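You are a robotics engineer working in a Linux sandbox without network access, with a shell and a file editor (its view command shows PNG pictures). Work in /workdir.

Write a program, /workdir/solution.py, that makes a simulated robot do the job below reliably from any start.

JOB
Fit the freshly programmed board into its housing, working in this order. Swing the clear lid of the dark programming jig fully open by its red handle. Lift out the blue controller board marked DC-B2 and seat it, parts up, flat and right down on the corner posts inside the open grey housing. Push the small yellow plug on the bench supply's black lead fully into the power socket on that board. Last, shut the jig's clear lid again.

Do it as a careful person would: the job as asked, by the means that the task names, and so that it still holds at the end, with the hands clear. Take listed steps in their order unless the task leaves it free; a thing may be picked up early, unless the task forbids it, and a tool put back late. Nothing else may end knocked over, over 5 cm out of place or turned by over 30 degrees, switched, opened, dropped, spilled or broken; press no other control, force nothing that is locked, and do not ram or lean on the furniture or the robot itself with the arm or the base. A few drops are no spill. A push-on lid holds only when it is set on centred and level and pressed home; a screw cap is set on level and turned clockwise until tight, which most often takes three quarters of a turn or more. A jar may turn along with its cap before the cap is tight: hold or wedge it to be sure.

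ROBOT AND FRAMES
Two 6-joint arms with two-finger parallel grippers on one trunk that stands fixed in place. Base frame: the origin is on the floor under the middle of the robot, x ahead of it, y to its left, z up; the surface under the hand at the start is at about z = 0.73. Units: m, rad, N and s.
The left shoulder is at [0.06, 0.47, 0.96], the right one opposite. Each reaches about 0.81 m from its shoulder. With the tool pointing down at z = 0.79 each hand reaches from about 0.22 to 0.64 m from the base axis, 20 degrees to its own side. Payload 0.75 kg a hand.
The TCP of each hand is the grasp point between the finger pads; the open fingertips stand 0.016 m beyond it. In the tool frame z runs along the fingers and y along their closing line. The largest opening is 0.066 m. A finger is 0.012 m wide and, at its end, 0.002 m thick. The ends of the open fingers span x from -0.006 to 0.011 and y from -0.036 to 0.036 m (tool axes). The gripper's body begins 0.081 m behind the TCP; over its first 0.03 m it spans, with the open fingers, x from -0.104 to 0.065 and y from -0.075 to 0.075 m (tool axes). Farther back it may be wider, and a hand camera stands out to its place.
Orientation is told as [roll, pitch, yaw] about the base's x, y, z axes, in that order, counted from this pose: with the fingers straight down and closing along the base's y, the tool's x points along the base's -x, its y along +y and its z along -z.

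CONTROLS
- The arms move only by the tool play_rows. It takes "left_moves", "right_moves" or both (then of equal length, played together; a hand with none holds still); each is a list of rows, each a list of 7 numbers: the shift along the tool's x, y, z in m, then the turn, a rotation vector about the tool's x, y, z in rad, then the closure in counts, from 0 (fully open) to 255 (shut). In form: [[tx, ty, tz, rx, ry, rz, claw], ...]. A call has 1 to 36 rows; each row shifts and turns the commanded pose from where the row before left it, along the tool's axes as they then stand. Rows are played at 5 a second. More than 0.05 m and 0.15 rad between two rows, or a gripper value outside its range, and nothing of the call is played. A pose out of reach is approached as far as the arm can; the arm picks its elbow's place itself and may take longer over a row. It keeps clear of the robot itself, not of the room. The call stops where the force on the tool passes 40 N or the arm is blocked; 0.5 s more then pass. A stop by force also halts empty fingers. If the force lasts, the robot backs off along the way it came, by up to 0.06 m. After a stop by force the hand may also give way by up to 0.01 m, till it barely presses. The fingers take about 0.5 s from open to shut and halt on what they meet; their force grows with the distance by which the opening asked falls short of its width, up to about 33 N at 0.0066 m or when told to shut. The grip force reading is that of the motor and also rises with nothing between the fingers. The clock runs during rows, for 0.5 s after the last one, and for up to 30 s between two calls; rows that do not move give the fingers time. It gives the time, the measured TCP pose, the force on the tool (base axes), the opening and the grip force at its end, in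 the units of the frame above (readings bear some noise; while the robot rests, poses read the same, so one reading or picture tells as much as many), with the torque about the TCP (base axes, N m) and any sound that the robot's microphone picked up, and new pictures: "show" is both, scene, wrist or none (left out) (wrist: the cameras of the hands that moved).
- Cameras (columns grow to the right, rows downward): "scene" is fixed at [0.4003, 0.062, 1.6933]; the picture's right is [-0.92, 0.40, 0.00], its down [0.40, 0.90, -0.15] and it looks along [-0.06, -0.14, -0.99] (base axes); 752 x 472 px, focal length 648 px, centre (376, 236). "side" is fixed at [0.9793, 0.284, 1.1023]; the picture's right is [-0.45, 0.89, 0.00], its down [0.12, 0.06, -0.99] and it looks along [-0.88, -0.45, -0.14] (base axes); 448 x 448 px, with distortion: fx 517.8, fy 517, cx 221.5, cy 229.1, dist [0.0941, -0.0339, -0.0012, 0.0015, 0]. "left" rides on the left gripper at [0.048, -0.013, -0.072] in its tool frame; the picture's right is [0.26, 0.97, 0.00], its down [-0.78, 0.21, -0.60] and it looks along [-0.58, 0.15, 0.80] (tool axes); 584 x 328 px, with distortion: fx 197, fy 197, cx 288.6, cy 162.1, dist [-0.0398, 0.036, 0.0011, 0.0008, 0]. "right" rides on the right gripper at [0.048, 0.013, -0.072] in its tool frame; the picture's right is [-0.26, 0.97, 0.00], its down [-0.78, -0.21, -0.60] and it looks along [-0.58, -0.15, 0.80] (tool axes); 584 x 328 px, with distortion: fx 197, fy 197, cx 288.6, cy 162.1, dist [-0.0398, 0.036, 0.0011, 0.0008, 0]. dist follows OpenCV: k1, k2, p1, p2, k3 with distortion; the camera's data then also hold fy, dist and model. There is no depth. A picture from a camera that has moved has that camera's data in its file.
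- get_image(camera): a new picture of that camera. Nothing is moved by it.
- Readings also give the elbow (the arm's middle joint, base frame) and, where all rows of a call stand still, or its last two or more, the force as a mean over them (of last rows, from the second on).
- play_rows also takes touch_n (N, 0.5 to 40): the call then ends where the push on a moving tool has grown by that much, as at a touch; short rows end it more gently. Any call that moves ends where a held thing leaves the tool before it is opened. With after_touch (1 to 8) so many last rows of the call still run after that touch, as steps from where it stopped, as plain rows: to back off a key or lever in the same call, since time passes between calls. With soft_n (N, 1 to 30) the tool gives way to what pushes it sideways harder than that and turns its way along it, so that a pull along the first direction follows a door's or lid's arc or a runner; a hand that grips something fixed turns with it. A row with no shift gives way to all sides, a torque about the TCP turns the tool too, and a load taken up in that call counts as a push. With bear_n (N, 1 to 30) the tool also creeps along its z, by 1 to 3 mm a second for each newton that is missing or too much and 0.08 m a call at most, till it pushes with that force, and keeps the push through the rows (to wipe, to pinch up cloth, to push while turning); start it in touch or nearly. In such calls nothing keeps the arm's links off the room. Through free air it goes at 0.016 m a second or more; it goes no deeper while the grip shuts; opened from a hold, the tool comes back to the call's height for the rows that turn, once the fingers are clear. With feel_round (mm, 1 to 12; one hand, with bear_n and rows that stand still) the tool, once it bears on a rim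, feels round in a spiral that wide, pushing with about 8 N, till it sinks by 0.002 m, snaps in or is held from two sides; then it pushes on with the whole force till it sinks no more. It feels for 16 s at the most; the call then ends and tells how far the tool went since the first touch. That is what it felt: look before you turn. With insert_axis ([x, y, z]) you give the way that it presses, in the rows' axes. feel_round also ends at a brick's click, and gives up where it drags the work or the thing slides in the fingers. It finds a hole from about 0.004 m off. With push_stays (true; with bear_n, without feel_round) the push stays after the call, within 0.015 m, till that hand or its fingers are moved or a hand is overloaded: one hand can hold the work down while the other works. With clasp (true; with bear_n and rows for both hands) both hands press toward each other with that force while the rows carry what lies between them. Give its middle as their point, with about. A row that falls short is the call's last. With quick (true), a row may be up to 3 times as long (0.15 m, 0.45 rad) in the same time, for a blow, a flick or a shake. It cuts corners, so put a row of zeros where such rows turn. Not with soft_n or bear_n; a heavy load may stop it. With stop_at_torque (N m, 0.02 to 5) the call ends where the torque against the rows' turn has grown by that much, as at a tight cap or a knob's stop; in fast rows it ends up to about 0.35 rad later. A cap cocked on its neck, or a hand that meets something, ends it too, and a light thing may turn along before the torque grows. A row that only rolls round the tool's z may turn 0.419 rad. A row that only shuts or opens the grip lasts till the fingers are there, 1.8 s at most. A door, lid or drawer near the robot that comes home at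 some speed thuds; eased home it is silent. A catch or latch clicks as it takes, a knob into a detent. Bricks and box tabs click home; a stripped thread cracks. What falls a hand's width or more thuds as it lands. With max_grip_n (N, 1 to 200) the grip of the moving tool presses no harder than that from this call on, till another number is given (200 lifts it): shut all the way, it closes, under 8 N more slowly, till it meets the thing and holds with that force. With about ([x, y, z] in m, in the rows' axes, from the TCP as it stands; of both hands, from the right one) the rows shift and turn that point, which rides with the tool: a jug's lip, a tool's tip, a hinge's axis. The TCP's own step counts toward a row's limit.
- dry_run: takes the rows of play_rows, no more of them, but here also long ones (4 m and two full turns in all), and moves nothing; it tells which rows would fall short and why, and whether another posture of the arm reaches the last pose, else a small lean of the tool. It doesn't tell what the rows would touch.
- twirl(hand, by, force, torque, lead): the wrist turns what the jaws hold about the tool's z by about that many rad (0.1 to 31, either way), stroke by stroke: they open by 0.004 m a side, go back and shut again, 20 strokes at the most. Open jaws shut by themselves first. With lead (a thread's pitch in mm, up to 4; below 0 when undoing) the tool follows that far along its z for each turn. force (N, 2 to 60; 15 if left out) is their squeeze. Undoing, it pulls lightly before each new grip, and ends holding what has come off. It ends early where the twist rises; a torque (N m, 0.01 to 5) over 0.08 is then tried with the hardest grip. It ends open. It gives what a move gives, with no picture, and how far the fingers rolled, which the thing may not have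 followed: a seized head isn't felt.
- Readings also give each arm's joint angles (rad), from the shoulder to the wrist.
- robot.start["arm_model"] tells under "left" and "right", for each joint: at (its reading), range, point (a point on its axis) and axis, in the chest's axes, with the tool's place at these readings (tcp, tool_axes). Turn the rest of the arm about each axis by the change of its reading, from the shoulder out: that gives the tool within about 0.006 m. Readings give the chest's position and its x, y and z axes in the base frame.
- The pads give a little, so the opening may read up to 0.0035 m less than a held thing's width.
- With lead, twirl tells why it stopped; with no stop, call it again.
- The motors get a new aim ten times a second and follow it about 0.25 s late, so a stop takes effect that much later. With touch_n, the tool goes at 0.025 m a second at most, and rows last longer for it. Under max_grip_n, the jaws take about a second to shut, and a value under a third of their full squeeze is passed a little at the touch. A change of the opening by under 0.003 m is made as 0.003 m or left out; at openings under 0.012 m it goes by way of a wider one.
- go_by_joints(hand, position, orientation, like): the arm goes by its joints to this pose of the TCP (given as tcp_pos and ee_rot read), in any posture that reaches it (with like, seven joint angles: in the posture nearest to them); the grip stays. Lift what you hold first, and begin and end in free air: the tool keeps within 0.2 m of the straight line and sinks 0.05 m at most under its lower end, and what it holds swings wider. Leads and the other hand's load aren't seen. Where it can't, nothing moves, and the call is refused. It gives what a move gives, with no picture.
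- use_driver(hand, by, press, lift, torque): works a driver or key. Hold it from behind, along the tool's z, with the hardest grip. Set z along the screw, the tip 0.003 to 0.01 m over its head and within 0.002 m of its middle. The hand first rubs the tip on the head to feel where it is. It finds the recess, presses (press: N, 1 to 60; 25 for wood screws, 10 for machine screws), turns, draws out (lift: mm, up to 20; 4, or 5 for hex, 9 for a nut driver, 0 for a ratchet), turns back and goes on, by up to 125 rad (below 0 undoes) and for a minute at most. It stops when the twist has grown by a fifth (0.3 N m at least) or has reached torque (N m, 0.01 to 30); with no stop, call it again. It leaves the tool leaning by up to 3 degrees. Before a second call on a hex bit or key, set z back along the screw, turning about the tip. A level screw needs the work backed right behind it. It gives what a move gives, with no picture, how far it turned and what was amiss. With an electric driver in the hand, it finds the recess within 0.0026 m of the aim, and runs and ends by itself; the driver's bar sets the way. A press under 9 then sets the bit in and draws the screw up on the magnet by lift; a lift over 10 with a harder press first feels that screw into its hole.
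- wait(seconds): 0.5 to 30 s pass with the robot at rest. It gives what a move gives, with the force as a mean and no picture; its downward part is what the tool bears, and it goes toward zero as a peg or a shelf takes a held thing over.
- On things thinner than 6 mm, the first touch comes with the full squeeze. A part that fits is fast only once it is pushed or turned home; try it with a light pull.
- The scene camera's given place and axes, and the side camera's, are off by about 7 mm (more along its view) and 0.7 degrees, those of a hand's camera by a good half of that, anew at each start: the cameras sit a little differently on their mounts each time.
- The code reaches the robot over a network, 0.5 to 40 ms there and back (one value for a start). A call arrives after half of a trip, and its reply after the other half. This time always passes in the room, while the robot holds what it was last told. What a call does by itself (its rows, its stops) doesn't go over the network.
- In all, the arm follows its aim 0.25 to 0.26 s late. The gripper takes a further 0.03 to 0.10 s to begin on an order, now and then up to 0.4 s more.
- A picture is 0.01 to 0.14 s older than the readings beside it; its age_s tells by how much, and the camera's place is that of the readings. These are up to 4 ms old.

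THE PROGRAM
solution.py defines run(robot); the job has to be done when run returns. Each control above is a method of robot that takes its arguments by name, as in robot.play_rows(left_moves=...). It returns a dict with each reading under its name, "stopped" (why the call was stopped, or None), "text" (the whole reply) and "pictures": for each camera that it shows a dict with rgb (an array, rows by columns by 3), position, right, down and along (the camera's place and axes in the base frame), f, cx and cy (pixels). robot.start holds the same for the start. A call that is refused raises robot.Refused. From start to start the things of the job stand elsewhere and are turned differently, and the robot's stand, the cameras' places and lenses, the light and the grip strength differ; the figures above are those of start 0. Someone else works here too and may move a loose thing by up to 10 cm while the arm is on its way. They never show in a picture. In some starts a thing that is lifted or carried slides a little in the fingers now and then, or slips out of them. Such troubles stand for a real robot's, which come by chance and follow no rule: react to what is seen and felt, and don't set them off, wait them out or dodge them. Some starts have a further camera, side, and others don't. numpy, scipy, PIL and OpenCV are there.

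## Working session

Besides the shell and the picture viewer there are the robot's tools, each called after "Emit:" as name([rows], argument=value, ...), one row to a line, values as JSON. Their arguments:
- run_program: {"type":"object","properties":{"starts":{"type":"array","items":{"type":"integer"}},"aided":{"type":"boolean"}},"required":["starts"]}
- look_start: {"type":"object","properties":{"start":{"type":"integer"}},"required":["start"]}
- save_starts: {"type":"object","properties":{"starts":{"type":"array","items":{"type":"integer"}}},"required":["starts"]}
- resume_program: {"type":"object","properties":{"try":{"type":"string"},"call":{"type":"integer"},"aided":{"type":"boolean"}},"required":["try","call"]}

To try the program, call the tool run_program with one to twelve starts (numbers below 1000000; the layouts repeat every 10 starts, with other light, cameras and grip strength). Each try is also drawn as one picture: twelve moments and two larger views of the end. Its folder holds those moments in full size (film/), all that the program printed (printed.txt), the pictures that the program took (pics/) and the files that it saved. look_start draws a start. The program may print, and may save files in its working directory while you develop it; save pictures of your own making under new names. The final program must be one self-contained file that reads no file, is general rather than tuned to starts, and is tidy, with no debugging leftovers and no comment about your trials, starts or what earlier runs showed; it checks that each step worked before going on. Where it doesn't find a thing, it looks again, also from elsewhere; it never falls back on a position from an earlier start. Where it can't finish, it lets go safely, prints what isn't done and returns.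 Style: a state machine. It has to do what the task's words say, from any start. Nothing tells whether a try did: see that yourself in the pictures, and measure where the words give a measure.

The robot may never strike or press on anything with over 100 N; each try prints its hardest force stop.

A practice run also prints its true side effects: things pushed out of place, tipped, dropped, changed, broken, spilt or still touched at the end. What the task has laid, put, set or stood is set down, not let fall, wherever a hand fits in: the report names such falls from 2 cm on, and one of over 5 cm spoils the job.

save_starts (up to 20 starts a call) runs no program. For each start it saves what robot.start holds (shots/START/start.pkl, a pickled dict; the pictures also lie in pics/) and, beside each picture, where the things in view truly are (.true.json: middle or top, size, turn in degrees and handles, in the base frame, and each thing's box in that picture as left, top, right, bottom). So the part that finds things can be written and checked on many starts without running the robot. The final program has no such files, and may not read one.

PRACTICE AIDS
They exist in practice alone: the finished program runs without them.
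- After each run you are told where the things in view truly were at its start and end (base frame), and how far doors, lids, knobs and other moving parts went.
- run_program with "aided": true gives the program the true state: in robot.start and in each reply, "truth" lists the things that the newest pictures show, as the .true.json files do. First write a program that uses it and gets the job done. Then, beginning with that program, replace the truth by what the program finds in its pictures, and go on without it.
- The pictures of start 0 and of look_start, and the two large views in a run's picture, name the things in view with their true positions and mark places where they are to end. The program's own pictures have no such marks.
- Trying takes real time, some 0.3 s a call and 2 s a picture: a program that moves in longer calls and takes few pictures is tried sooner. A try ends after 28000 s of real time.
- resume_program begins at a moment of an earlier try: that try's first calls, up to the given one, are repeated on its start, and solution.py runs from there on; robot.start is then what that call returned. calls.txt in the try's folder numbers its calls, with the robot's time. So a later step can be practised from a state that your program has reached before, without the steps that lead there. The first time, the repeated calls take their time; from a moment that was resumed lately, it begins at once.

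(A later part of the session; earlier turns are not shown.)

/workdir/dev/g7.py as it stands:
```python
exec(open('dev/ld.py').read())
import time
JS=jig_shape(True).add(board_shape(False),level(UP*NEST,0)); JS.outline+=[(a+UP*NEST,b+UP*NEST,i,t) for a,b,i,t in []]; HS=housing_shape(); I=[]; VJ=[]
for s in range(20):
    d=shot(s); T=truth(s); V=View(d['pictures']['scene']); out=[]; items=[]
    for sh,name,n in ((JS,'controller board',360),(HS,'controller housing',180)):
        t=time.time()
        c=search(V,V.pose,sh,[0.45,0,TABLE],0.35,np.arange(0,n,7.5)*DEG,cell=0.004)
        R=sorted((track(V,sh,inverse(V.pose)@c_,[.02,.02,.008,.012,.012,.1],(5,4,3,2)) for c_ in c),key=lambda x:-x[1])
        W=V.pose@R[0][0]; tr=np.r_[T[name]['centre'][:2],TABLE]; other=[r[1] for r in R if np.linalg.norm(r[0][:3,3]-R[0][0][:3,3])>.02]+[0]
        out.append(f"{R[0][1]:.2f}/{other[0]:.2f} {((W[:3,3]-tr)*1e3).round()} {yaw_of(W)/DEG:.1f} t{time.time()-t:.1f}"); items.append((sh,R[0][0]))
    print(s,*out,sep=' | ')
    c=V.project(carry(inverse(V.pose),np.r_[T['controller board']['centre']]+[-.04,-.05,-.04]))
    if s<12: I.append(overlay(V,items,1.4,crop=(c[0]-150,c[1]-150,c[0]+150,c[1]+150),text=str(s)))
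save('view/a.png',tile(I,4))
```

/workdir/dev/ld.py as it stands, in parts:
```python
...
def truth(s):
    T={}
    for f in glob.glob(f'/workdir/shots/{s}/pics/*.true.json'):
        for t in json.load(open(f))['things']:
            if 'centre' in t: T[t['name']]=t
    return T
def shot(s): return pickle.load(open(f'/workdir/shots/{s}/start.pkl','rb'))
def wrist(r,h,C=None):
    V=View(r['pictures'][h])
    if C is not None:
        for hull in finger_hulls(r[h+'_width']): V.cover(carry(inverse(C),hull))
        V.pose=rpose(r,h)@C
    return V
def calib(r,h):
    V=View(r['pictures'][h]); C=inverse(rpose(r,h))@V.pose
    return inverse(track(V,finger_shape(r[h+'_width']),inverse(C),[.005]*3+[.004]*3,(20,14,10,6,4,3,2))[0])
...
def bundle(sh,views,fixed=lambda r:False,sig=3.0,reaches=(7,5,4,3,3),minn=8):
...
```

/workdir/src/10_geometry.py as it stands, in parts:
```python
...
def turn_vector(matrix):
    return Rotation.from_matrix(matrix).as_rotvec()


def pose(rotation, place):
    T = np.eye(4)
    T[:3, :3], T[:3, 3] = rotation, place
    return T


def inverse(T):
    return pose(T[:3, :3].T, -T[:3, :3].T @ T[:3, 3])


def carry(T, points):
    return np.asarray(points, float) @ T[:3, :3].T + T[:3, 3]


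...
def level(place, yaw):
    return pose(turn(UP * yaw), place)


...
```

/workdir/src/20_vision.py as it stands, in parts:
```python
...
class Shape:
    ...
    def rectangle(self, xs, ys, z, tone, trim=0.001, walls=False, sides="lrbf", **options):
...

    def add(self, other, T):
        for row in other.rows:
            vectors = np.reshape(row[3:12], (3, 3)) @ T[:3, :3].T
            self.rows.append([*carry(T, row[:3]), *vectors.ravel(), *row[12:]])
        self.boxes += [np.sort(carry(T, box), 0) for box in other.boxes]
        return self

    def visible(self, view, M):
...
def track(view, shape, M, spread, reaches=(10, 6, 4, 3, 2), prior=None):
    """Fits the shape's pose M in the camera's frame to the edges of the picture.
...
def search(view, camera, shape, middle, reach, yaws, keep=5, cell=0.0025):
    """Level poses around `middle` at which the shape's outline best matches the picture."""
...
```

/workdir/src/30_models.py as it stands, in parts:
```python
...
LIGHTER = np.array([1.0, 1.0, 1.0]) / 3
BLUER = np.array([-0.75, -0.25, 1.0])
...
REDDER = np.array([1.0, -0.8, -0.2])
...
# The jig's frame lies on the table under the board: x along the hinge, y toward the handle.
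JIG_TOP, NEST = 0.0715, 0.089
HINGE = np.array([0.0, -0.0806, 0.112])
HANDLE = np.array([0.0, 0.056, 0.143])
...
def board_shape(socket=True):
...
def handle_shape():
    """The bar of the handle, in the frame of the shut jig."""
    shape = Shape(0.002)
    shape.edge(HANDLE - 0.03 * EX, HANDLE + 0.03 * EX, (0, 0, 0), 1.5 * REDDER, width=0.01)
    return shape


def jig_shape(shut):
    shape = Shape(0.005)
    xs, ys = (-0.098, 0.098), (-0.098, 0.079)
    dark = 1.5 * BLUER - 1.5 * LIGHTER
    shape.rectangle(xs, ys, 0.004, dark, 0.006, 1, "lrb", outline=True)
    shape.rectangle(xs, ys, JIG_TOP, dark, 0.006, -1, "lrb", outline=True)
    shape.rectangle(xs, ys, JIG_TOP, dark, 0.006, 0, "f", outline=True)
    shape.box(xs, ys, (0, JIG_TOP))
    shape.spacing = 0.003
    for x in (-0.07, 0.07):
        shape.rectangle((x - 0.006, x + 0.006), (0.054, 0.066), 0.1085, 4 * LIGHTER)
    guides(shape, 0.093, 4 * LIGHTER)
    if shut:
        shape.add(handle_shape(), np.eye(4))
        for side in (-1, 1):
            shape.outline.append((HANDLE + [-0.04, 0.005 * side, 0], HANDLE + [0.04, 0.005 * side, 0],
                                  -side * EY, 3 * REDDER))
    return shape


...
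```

View /workdir/view/a.png

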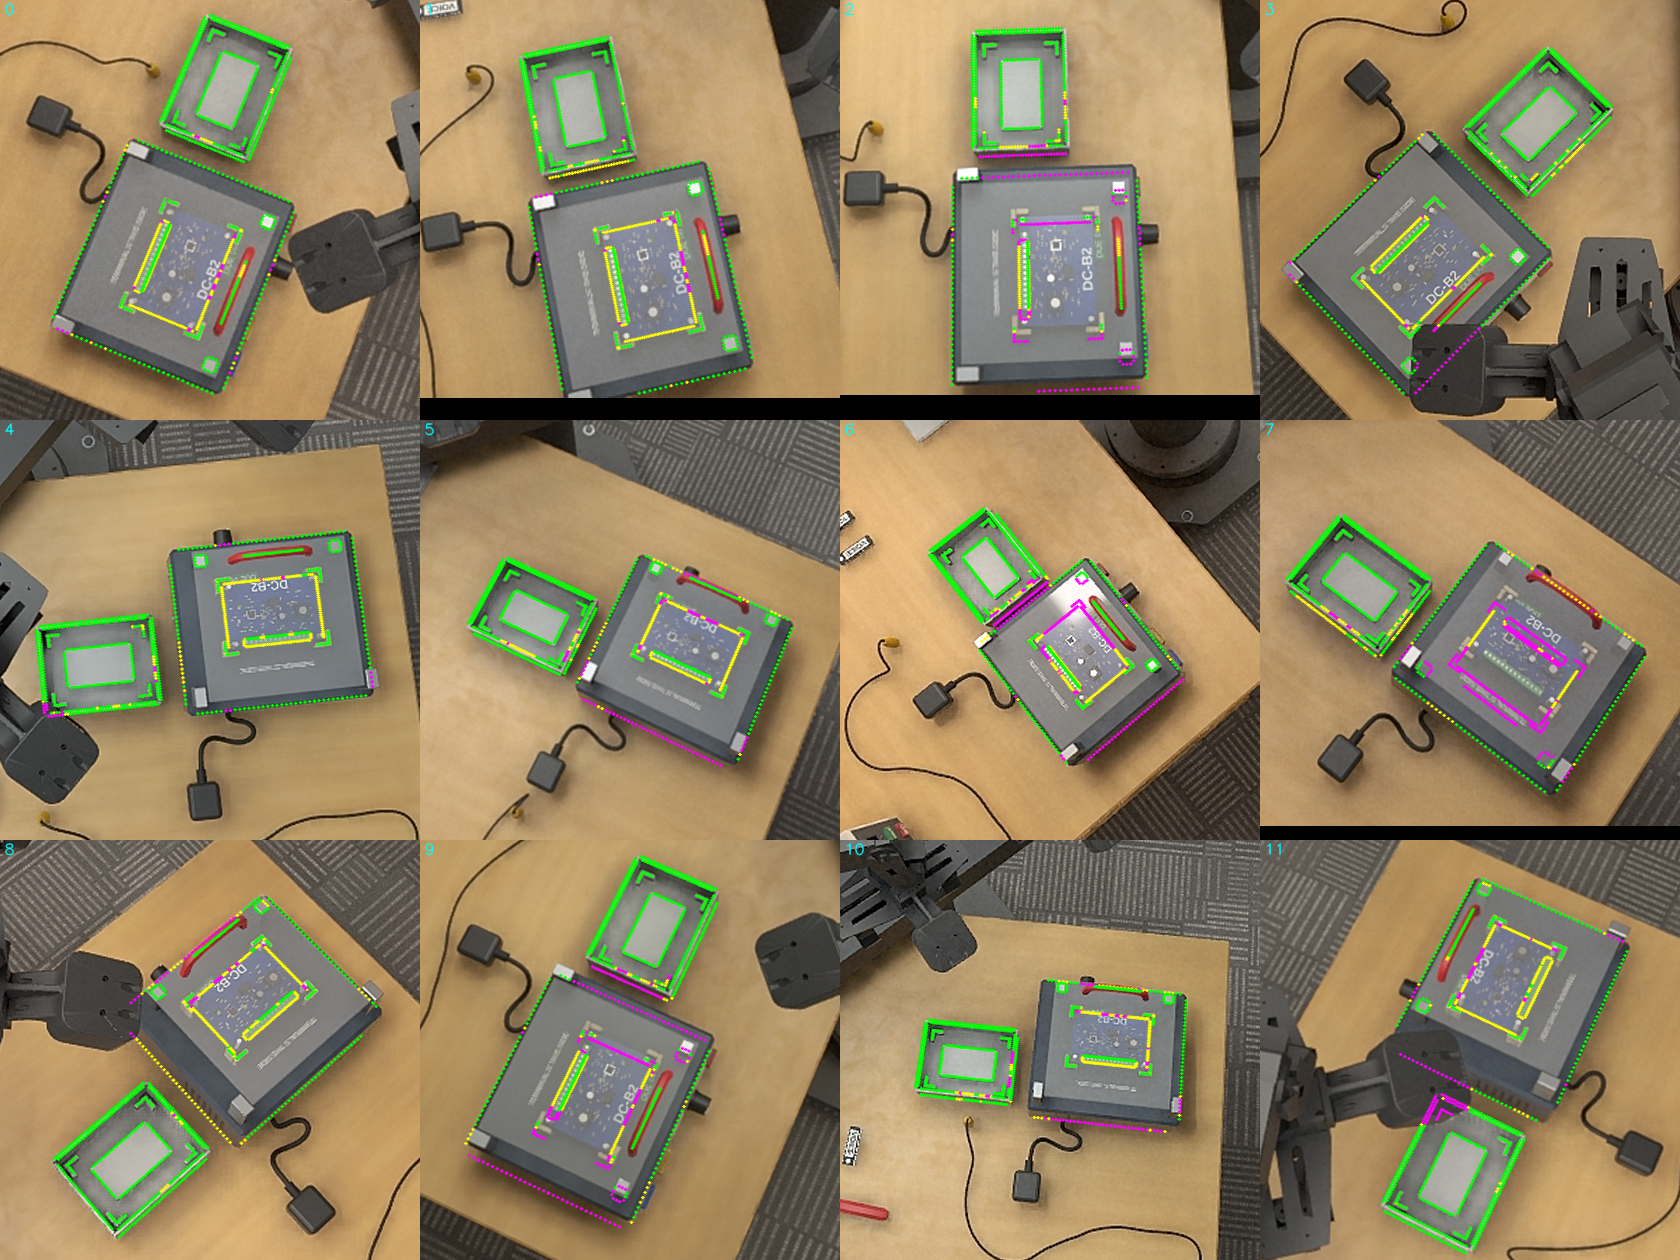

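```bash
cd /workdir; python3 - <<'E'
p='src/20_vision.py'; s=open(p).read()
s=s.replace('''    def add(self, other, T):
        for row in other.rows:
            vectors = np.reshape(row[3:12], (3, 3)) @ T[:3, :3].T
            self.rows.append([*carry(T, row[:3]), *vectors.ravel(), *row[12:]])
        self.boxes += [np.sort(carry(T, box), 0) for box in other.boxes]
        return self
''','''    def add(self, other, lift, gain=1.0):
        """Takes in another shape, raised by `lift`, whose colours show `gain` times weaker."""
        rise = UP * lift
        self.rows += [[*(row[:3] + rise), *row[3:12], *(gain * np.array(row[12:15])), row[15]] for row in other.rows]
        self.outline += [(a + rise, b + rise, inward, gain * tone) for a, b, inward, tone in other.outline]
        self.boxes += [box + rise for box in other.boxes]
        return self
''')
open(p,'w').write(s)
p='src/30_models.py'; s=open(p).read()
s=s.replace('''    xs, ys = (-0.098, 0.098), (-0.098, 0.079)
    dark = 1.5 * BLUER - 1.5 * LIGHTER
    shape.rectangle(xs, ys, 0.004, dark, 0.006, 1, "lrb", outline=True)
    shape.rectangle(xs, ys, JIG_TOP, dark, 0.006, -1, "lrb", outline=True)
    shape.rectangle(xs, ys, JIG_TOP, dark, 0.006, 0, "f", outline=True)
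''','''    xs, ys = (-0.099, 0.099), (-0.099, 0.0795)
    shape.rectangle(xs, ys, 0.005, 3 * BLUER, 0.006, 1, "lrb")
    shape.rectangle(xs, ys, JIG_TOP, 2.5 * BLUER, 0.006, -1, "lrb", outline=True)
    shape.rectangle(xs, ys, JIG_TOP, 2 * BLUER - LIGHTER, 0.006, 0, "f", outline=True)
''').replace("JIG_TOP, NEST = 0.0715","JIG_TOP, NEST = 0.0705").replace("shape.add(handle_shape(), np.eye(4))","shape.add(handle_shape(), 0).add(board_shape(socket=False), NEST, 2.2)")
s=s.replace("shape.outline.append((HANDLE + [-0.04, 0.005 * side, 0], HANDLE + [0.04, 0.005 * side, 0],\n                                  -side * EY, 3 * REDDER))","shape.outline += 2 * [(HANDLE + [-0.04, 0.005 * side, 0], HANDLE + [0.04, 0.005 * side, 0],\n                                   -side * EY, 2 * REDDER)]")
open(p,'w').write(s)
p='dev/g7.py'; s=open(p).read()
import re
s=re.sub(r"JS=jig_shape\(True\).*?; HS","JS=jig_shape(True); HS",s)
s=s.replace("    print(s,","    VJ.append((V,items[0][1]))\n    print(s,")
s+='''
for s in range(20):
    d=shot(s); T=truth(s); J=level(np.r_[T['controller board']['centre'][:2],TABLE],45*DEG)
    V=wrist(d,'left',calib(d,'left')); c=search(V,V.pose,JS,J[:3,3],0.06,np.array([38,45,52])*DEG,keep=3,cell=.003)
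    M,sc=max((track(V,JS,inverse(V.pose)@c_,[.02,.02,.02,.07,.07,.07],(6,4,3,2)) for c_ in c),key=lambda x:x[1]); W=V.pose@M
    print(s,round(sc,2),((W[:3,3]-J[:3,3])*1e3).round(),(turn_vector(W[:3,:3]@J[:3,:3].T)/DEG).round(1),end=' | ')
    if sc>.5: VJ.append((V,M))
print(); bundle(JS,VJ,lambda r:abs(r[2]-NEST)<2e-3 and (abs(r[0])>.0499 or r[1]>.034),minn=60,reaches=(4,3,3,2))
'''
open(p,'w').write(s)
E
python3 dev/g7.py | cut -c1-1500
```

```text
0 | 0.89/0.42 [ 6. -9. -7.] 44.4 t1.4 | 0.92/0.21 [  5.  -9. -16.] 44.3 t0.5
1 | 0.87/0.44 [6. 1. 9.] 45.2 t1.4 | 0.87/0.52 [ 7. -0.  1.] 45.3 t0.5
2 | 0.84/0.42 [-2. -4. 10.] 45.1 t1.4 | 0.84/0.53 [-1. -5.  1.] 45.1 t0.5
3 | 0.85/0.48 [ 0. 10. 17.] 44.6 t1.3 | 0.88/0.28 [-0.  9.  3.] 44.6 t0.5
4 | 0.86/0.43 [-4.  1. 10.] 44.3 t1.3 | 0.90/0.22 [-6.  3.  9.] 44.2 t0.5
5 | 0.79/0.41 [4. 4. 7.] 44.9 t1.3 | 0.87/0.54 [ 1.  5. -9.] 44.7 t0.5
6 | 0.74/0.42 [-13.   5.   8.] 45.3 t1.3 | 0.81/0.48 [-13.  -1.  -4.] 45.6 t0.5
7 | 0.79/0.42 [-4. -2. 11.] 45.4 t1.4 | 0.82/0.52 [-5. -3.  3.] 45.4 t0.5
8 | 0.74/0.37 [-7. -3.  3.] 44.4 t1.5 | 0.90/0.35 [-8. -2.  1.] 44.4 t0.5
9 | 0.89/0.49 [  1. -17.   8.] 44.8 t1.5 | 0.83/0.25 [  1. -19.  -0.] 44.7 t0.5
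10 | 0.81/0.38 [ 2. 14.  8.] 46.1 t1.4 | 0.85/0.29 [ 3. 14. -1.] 45.7 t0.5
11 | 0.85/0.41 [13. -0. 11.] 44.9 t1.4 | 0.80/0.39 [12. -1. 12.] 44.8 t0.5
12 | 0.72/0.34 [  0.  -4. -15.] 45.3 t1.3 | 0.82/0.25 [  2.  -3. -14.] 45.1 t0.5
13 | 0.89/0.38 [ 1.  6. 10.] 44.2 t1.4 | 0.86/0.27 [-2.  8.  1.] 44.2 t0.5
14 | 0.47/0.29 [ 0. 15. -1.] 45.2 t1.4 | 0.76/0.37 [ 1. 13. -2.] 45.3 t0.5
15 | 0.91/0.45 [ 3. -1.  4.] 45.0 t1.3 | 0.94/0.51 [ 4. -2. -8.] 45.0 t0.5
16 | 0.72/0.35 [-4.  4.  3.] 45.4 t1.5 | 0.88/0.35 [-2.  4.  1.] 45.3 t0.5
17 | 0.92/0.46 [-12.  -5.   3.] 44.5 t1.4 | 0.95/0.46 [-14.  -5.  -4.] 44.7 t0.5
18 | 0.91/0.43 [-10.   5.  12.] 45.5 t1.5 | 0.89/0.36 [-9.  3.  3.] 45.3 t0.5
19 | 0.69/0.35 [-2.  5. 17.] 44.9 t1.4 | 0.88/0.36 [-3.  6. 14.] 44.4 t0.5
0 0.69 [-17. -11.  -4.] [-2.2  1.9  0.6] | 1 0.73 [-13.  -8.  -3.] [-1.3  1.4 -0.4] | 2 0.7 [-16. -23.  -2.] [-2.5  1.7 -2.2] | 3 0.7 [17. 22.  3.] [ 3.6 -3.7  3. ] | 4 0.62 [ -9. -27.   2.] [-3.   0.5 -2.1] | 5 0.72 [-5. -5. -1.] [ 1.3 -1.4  1. ] | 6 0.0 [19. 66. -0.] [-0.  0.  0.] | 7 0.72 [-8. 13. -6.] [ 2.2 -0.3  3.2] | 8 0.75 [20. 16.  9.] [ 1.9 -3.   1.5] | 9 0.7 [ 6. 14.  5.] [ 0.6 -0.9  2.2] | 10 0.7 [-17. -11.  -3.] [-2.4  2.1  1. ] | 11 0.72 [-11.  -7.  -2.] [-1.   1.  -0.1] | 12 0.72 [-12. -20.   0.] [ 0.4 -1.  -1. ] | 13 0.78 [15. 22.  5.] [ 3.4 -3.3  2.9] | 14 0.0 [-10. -84.  -0.] [-0.  0. -7.] | 15 0.73 [-11.  -8.  -1.] [-1.3  0.8 -0.5] | 16 0.72 [18.  1. 10.] [ 2.5 -2.3 -4.5] | 17 0.72 [-9. 15. -5.] [0.6 1.  2.2] | 18 0.7 [20. 20.  3.] [ 2.8 -3.4  2. ] | 19 0.7 [12. 17.  3.] [ 2.8 -2.9  2.9] | 
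[-99.   0.   5.] y -> [-95.9   0.    5.1] 272 / 410 r 0.8 mad 0.72
[99.  0.  5.] y -> [94.1 -0.   5.5] 66 / 66 r 1.5 mad 0.16
[  0. -99.   5.] x -> [ -0.  -94.    5.8] 259 / 296 r 1.8 mad 0.13
[-99.    0.   70.5] y -> [-99.1  -0.   70.3] 270 / 282 r 1.2 mad 0.48
[99.   0.  70.5] y -> [99.4 -0.  69.2] 1054 / 1176 r 1.3 mad 0.21
[  0.  -99.   70.5] x -> [  0.  -98.5  70. ] 732 / 751 r 1.0 mad 0.14
[ 0.  79.5 70.5] x -> [ 0.  79.1 71.3] 1230 / 1406 r 1.4 mad 0.11
[-76.    0.  108.5] y -> [-78.   0. 106.] 100 / 100 r 4.1 mad 0.21
[-64.    0.  108.5] y -> [-66.4   0.  108.1] 93 / 100 r 1.5 mad 0.16
[  0.   54.  108.5] x -> [  0.   53.8 107.7] 162 / 209 r 1.5 mad 0.14
[  0.   66.  108.5] x -> [  0.   65.6 103.1] 199 / 218 r 2.8 mad 0.35
[ 64.    0.  108.5] y -> [ 65.4  -0.  106.8] 113 / 114 r 1.6 mad 0.32
[ 76.    0.  108.5] y -> [ 78.7   0.  112.4] 94 / 114 r 3.1 mad 0.66
[-54.   0.  93.] y -> [-54.8   0.   92.9] 124 / 129 r 1.4 mad 0.13
[  0.  -39.3  93. ] x -> [ -0.  -39.9  93.3] 130 / 132 r 1.7 mad 0.11
[-54.   0.  93.] y -> [-54.7   0.   92.7] 141 / 160 r 1.2 mad 0.11
[ 0.  39.3 93. ] x -> [ 0.  39.1 93.1] 151 / 169 r 1.1 mad 0.1
[54.  0. 93.] y -> [54.2 -0.  93. ] 176 / 190 r 1.1 mad 0.19
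[  0.  -39.3  93. ] x -> [  0.  -40.   92.6] 184 / 190 r 1.4 mad 0.13
[54.  0. 93.] y -> [54.1  0.  93.7] 113 / 190 r 1.0 mad 0.37
[ 0.  39.3 93. ] x -> [-0.  39.1 93.3] 169 / 190 r 1.6 mad 0.15
[  0.  56. 143.] x -> [  0.   55.3 141.8] 1126 / 1130 r 1.7 mad 0.23
[-50.    0.   87.4] y -> [-50.   -0.   87.4] 553 / 562 r 1.5 mad 0.1
[50.   0.  87.4] y -> [50.   0.  87.4] 66 / 66 r 1.3 mad 0.12
[ 0.  35.  87.4] x -> [ 0.  35.  87.4] 587 / 1104 r 0.8 mad 1.44
[-50.   0.  89.] y -> [-50.  -0.  89.] 187 / 231 r 1.2 mad 0.19
[50.  0. 89.] y -> [50. -0. 89.] 979 / 1122 r 1.3 mad 0.27
[ 0. 35. 89.] x -> [ 0. 35. 89.] 620 / 624 r 1.4 mad 0.36
[  0.  -25.5  89. ] x -> [ -0.  -24.9  92.3] 726 / 747 r 1.3 mad 0.13
[-35.    0.   98.8] y -> [-35.8  -0.   97.2] 81 / 84 r 1.3 mad 0.23
[35.   0.  98.8] y -> [34.9 -0.  97.6] 114 / 114 r 1.1 mad 0.14
[  0.  -33.5  98.8] x -> [ -0.  -34.4  98.4] 1152 / 1169 r 1.5 mad 0.1
[  0.  -25.5  98.8] x -> [ -0.  -26.1  97.1] 1168 / 1185 r 2.2 mad 0.17
```

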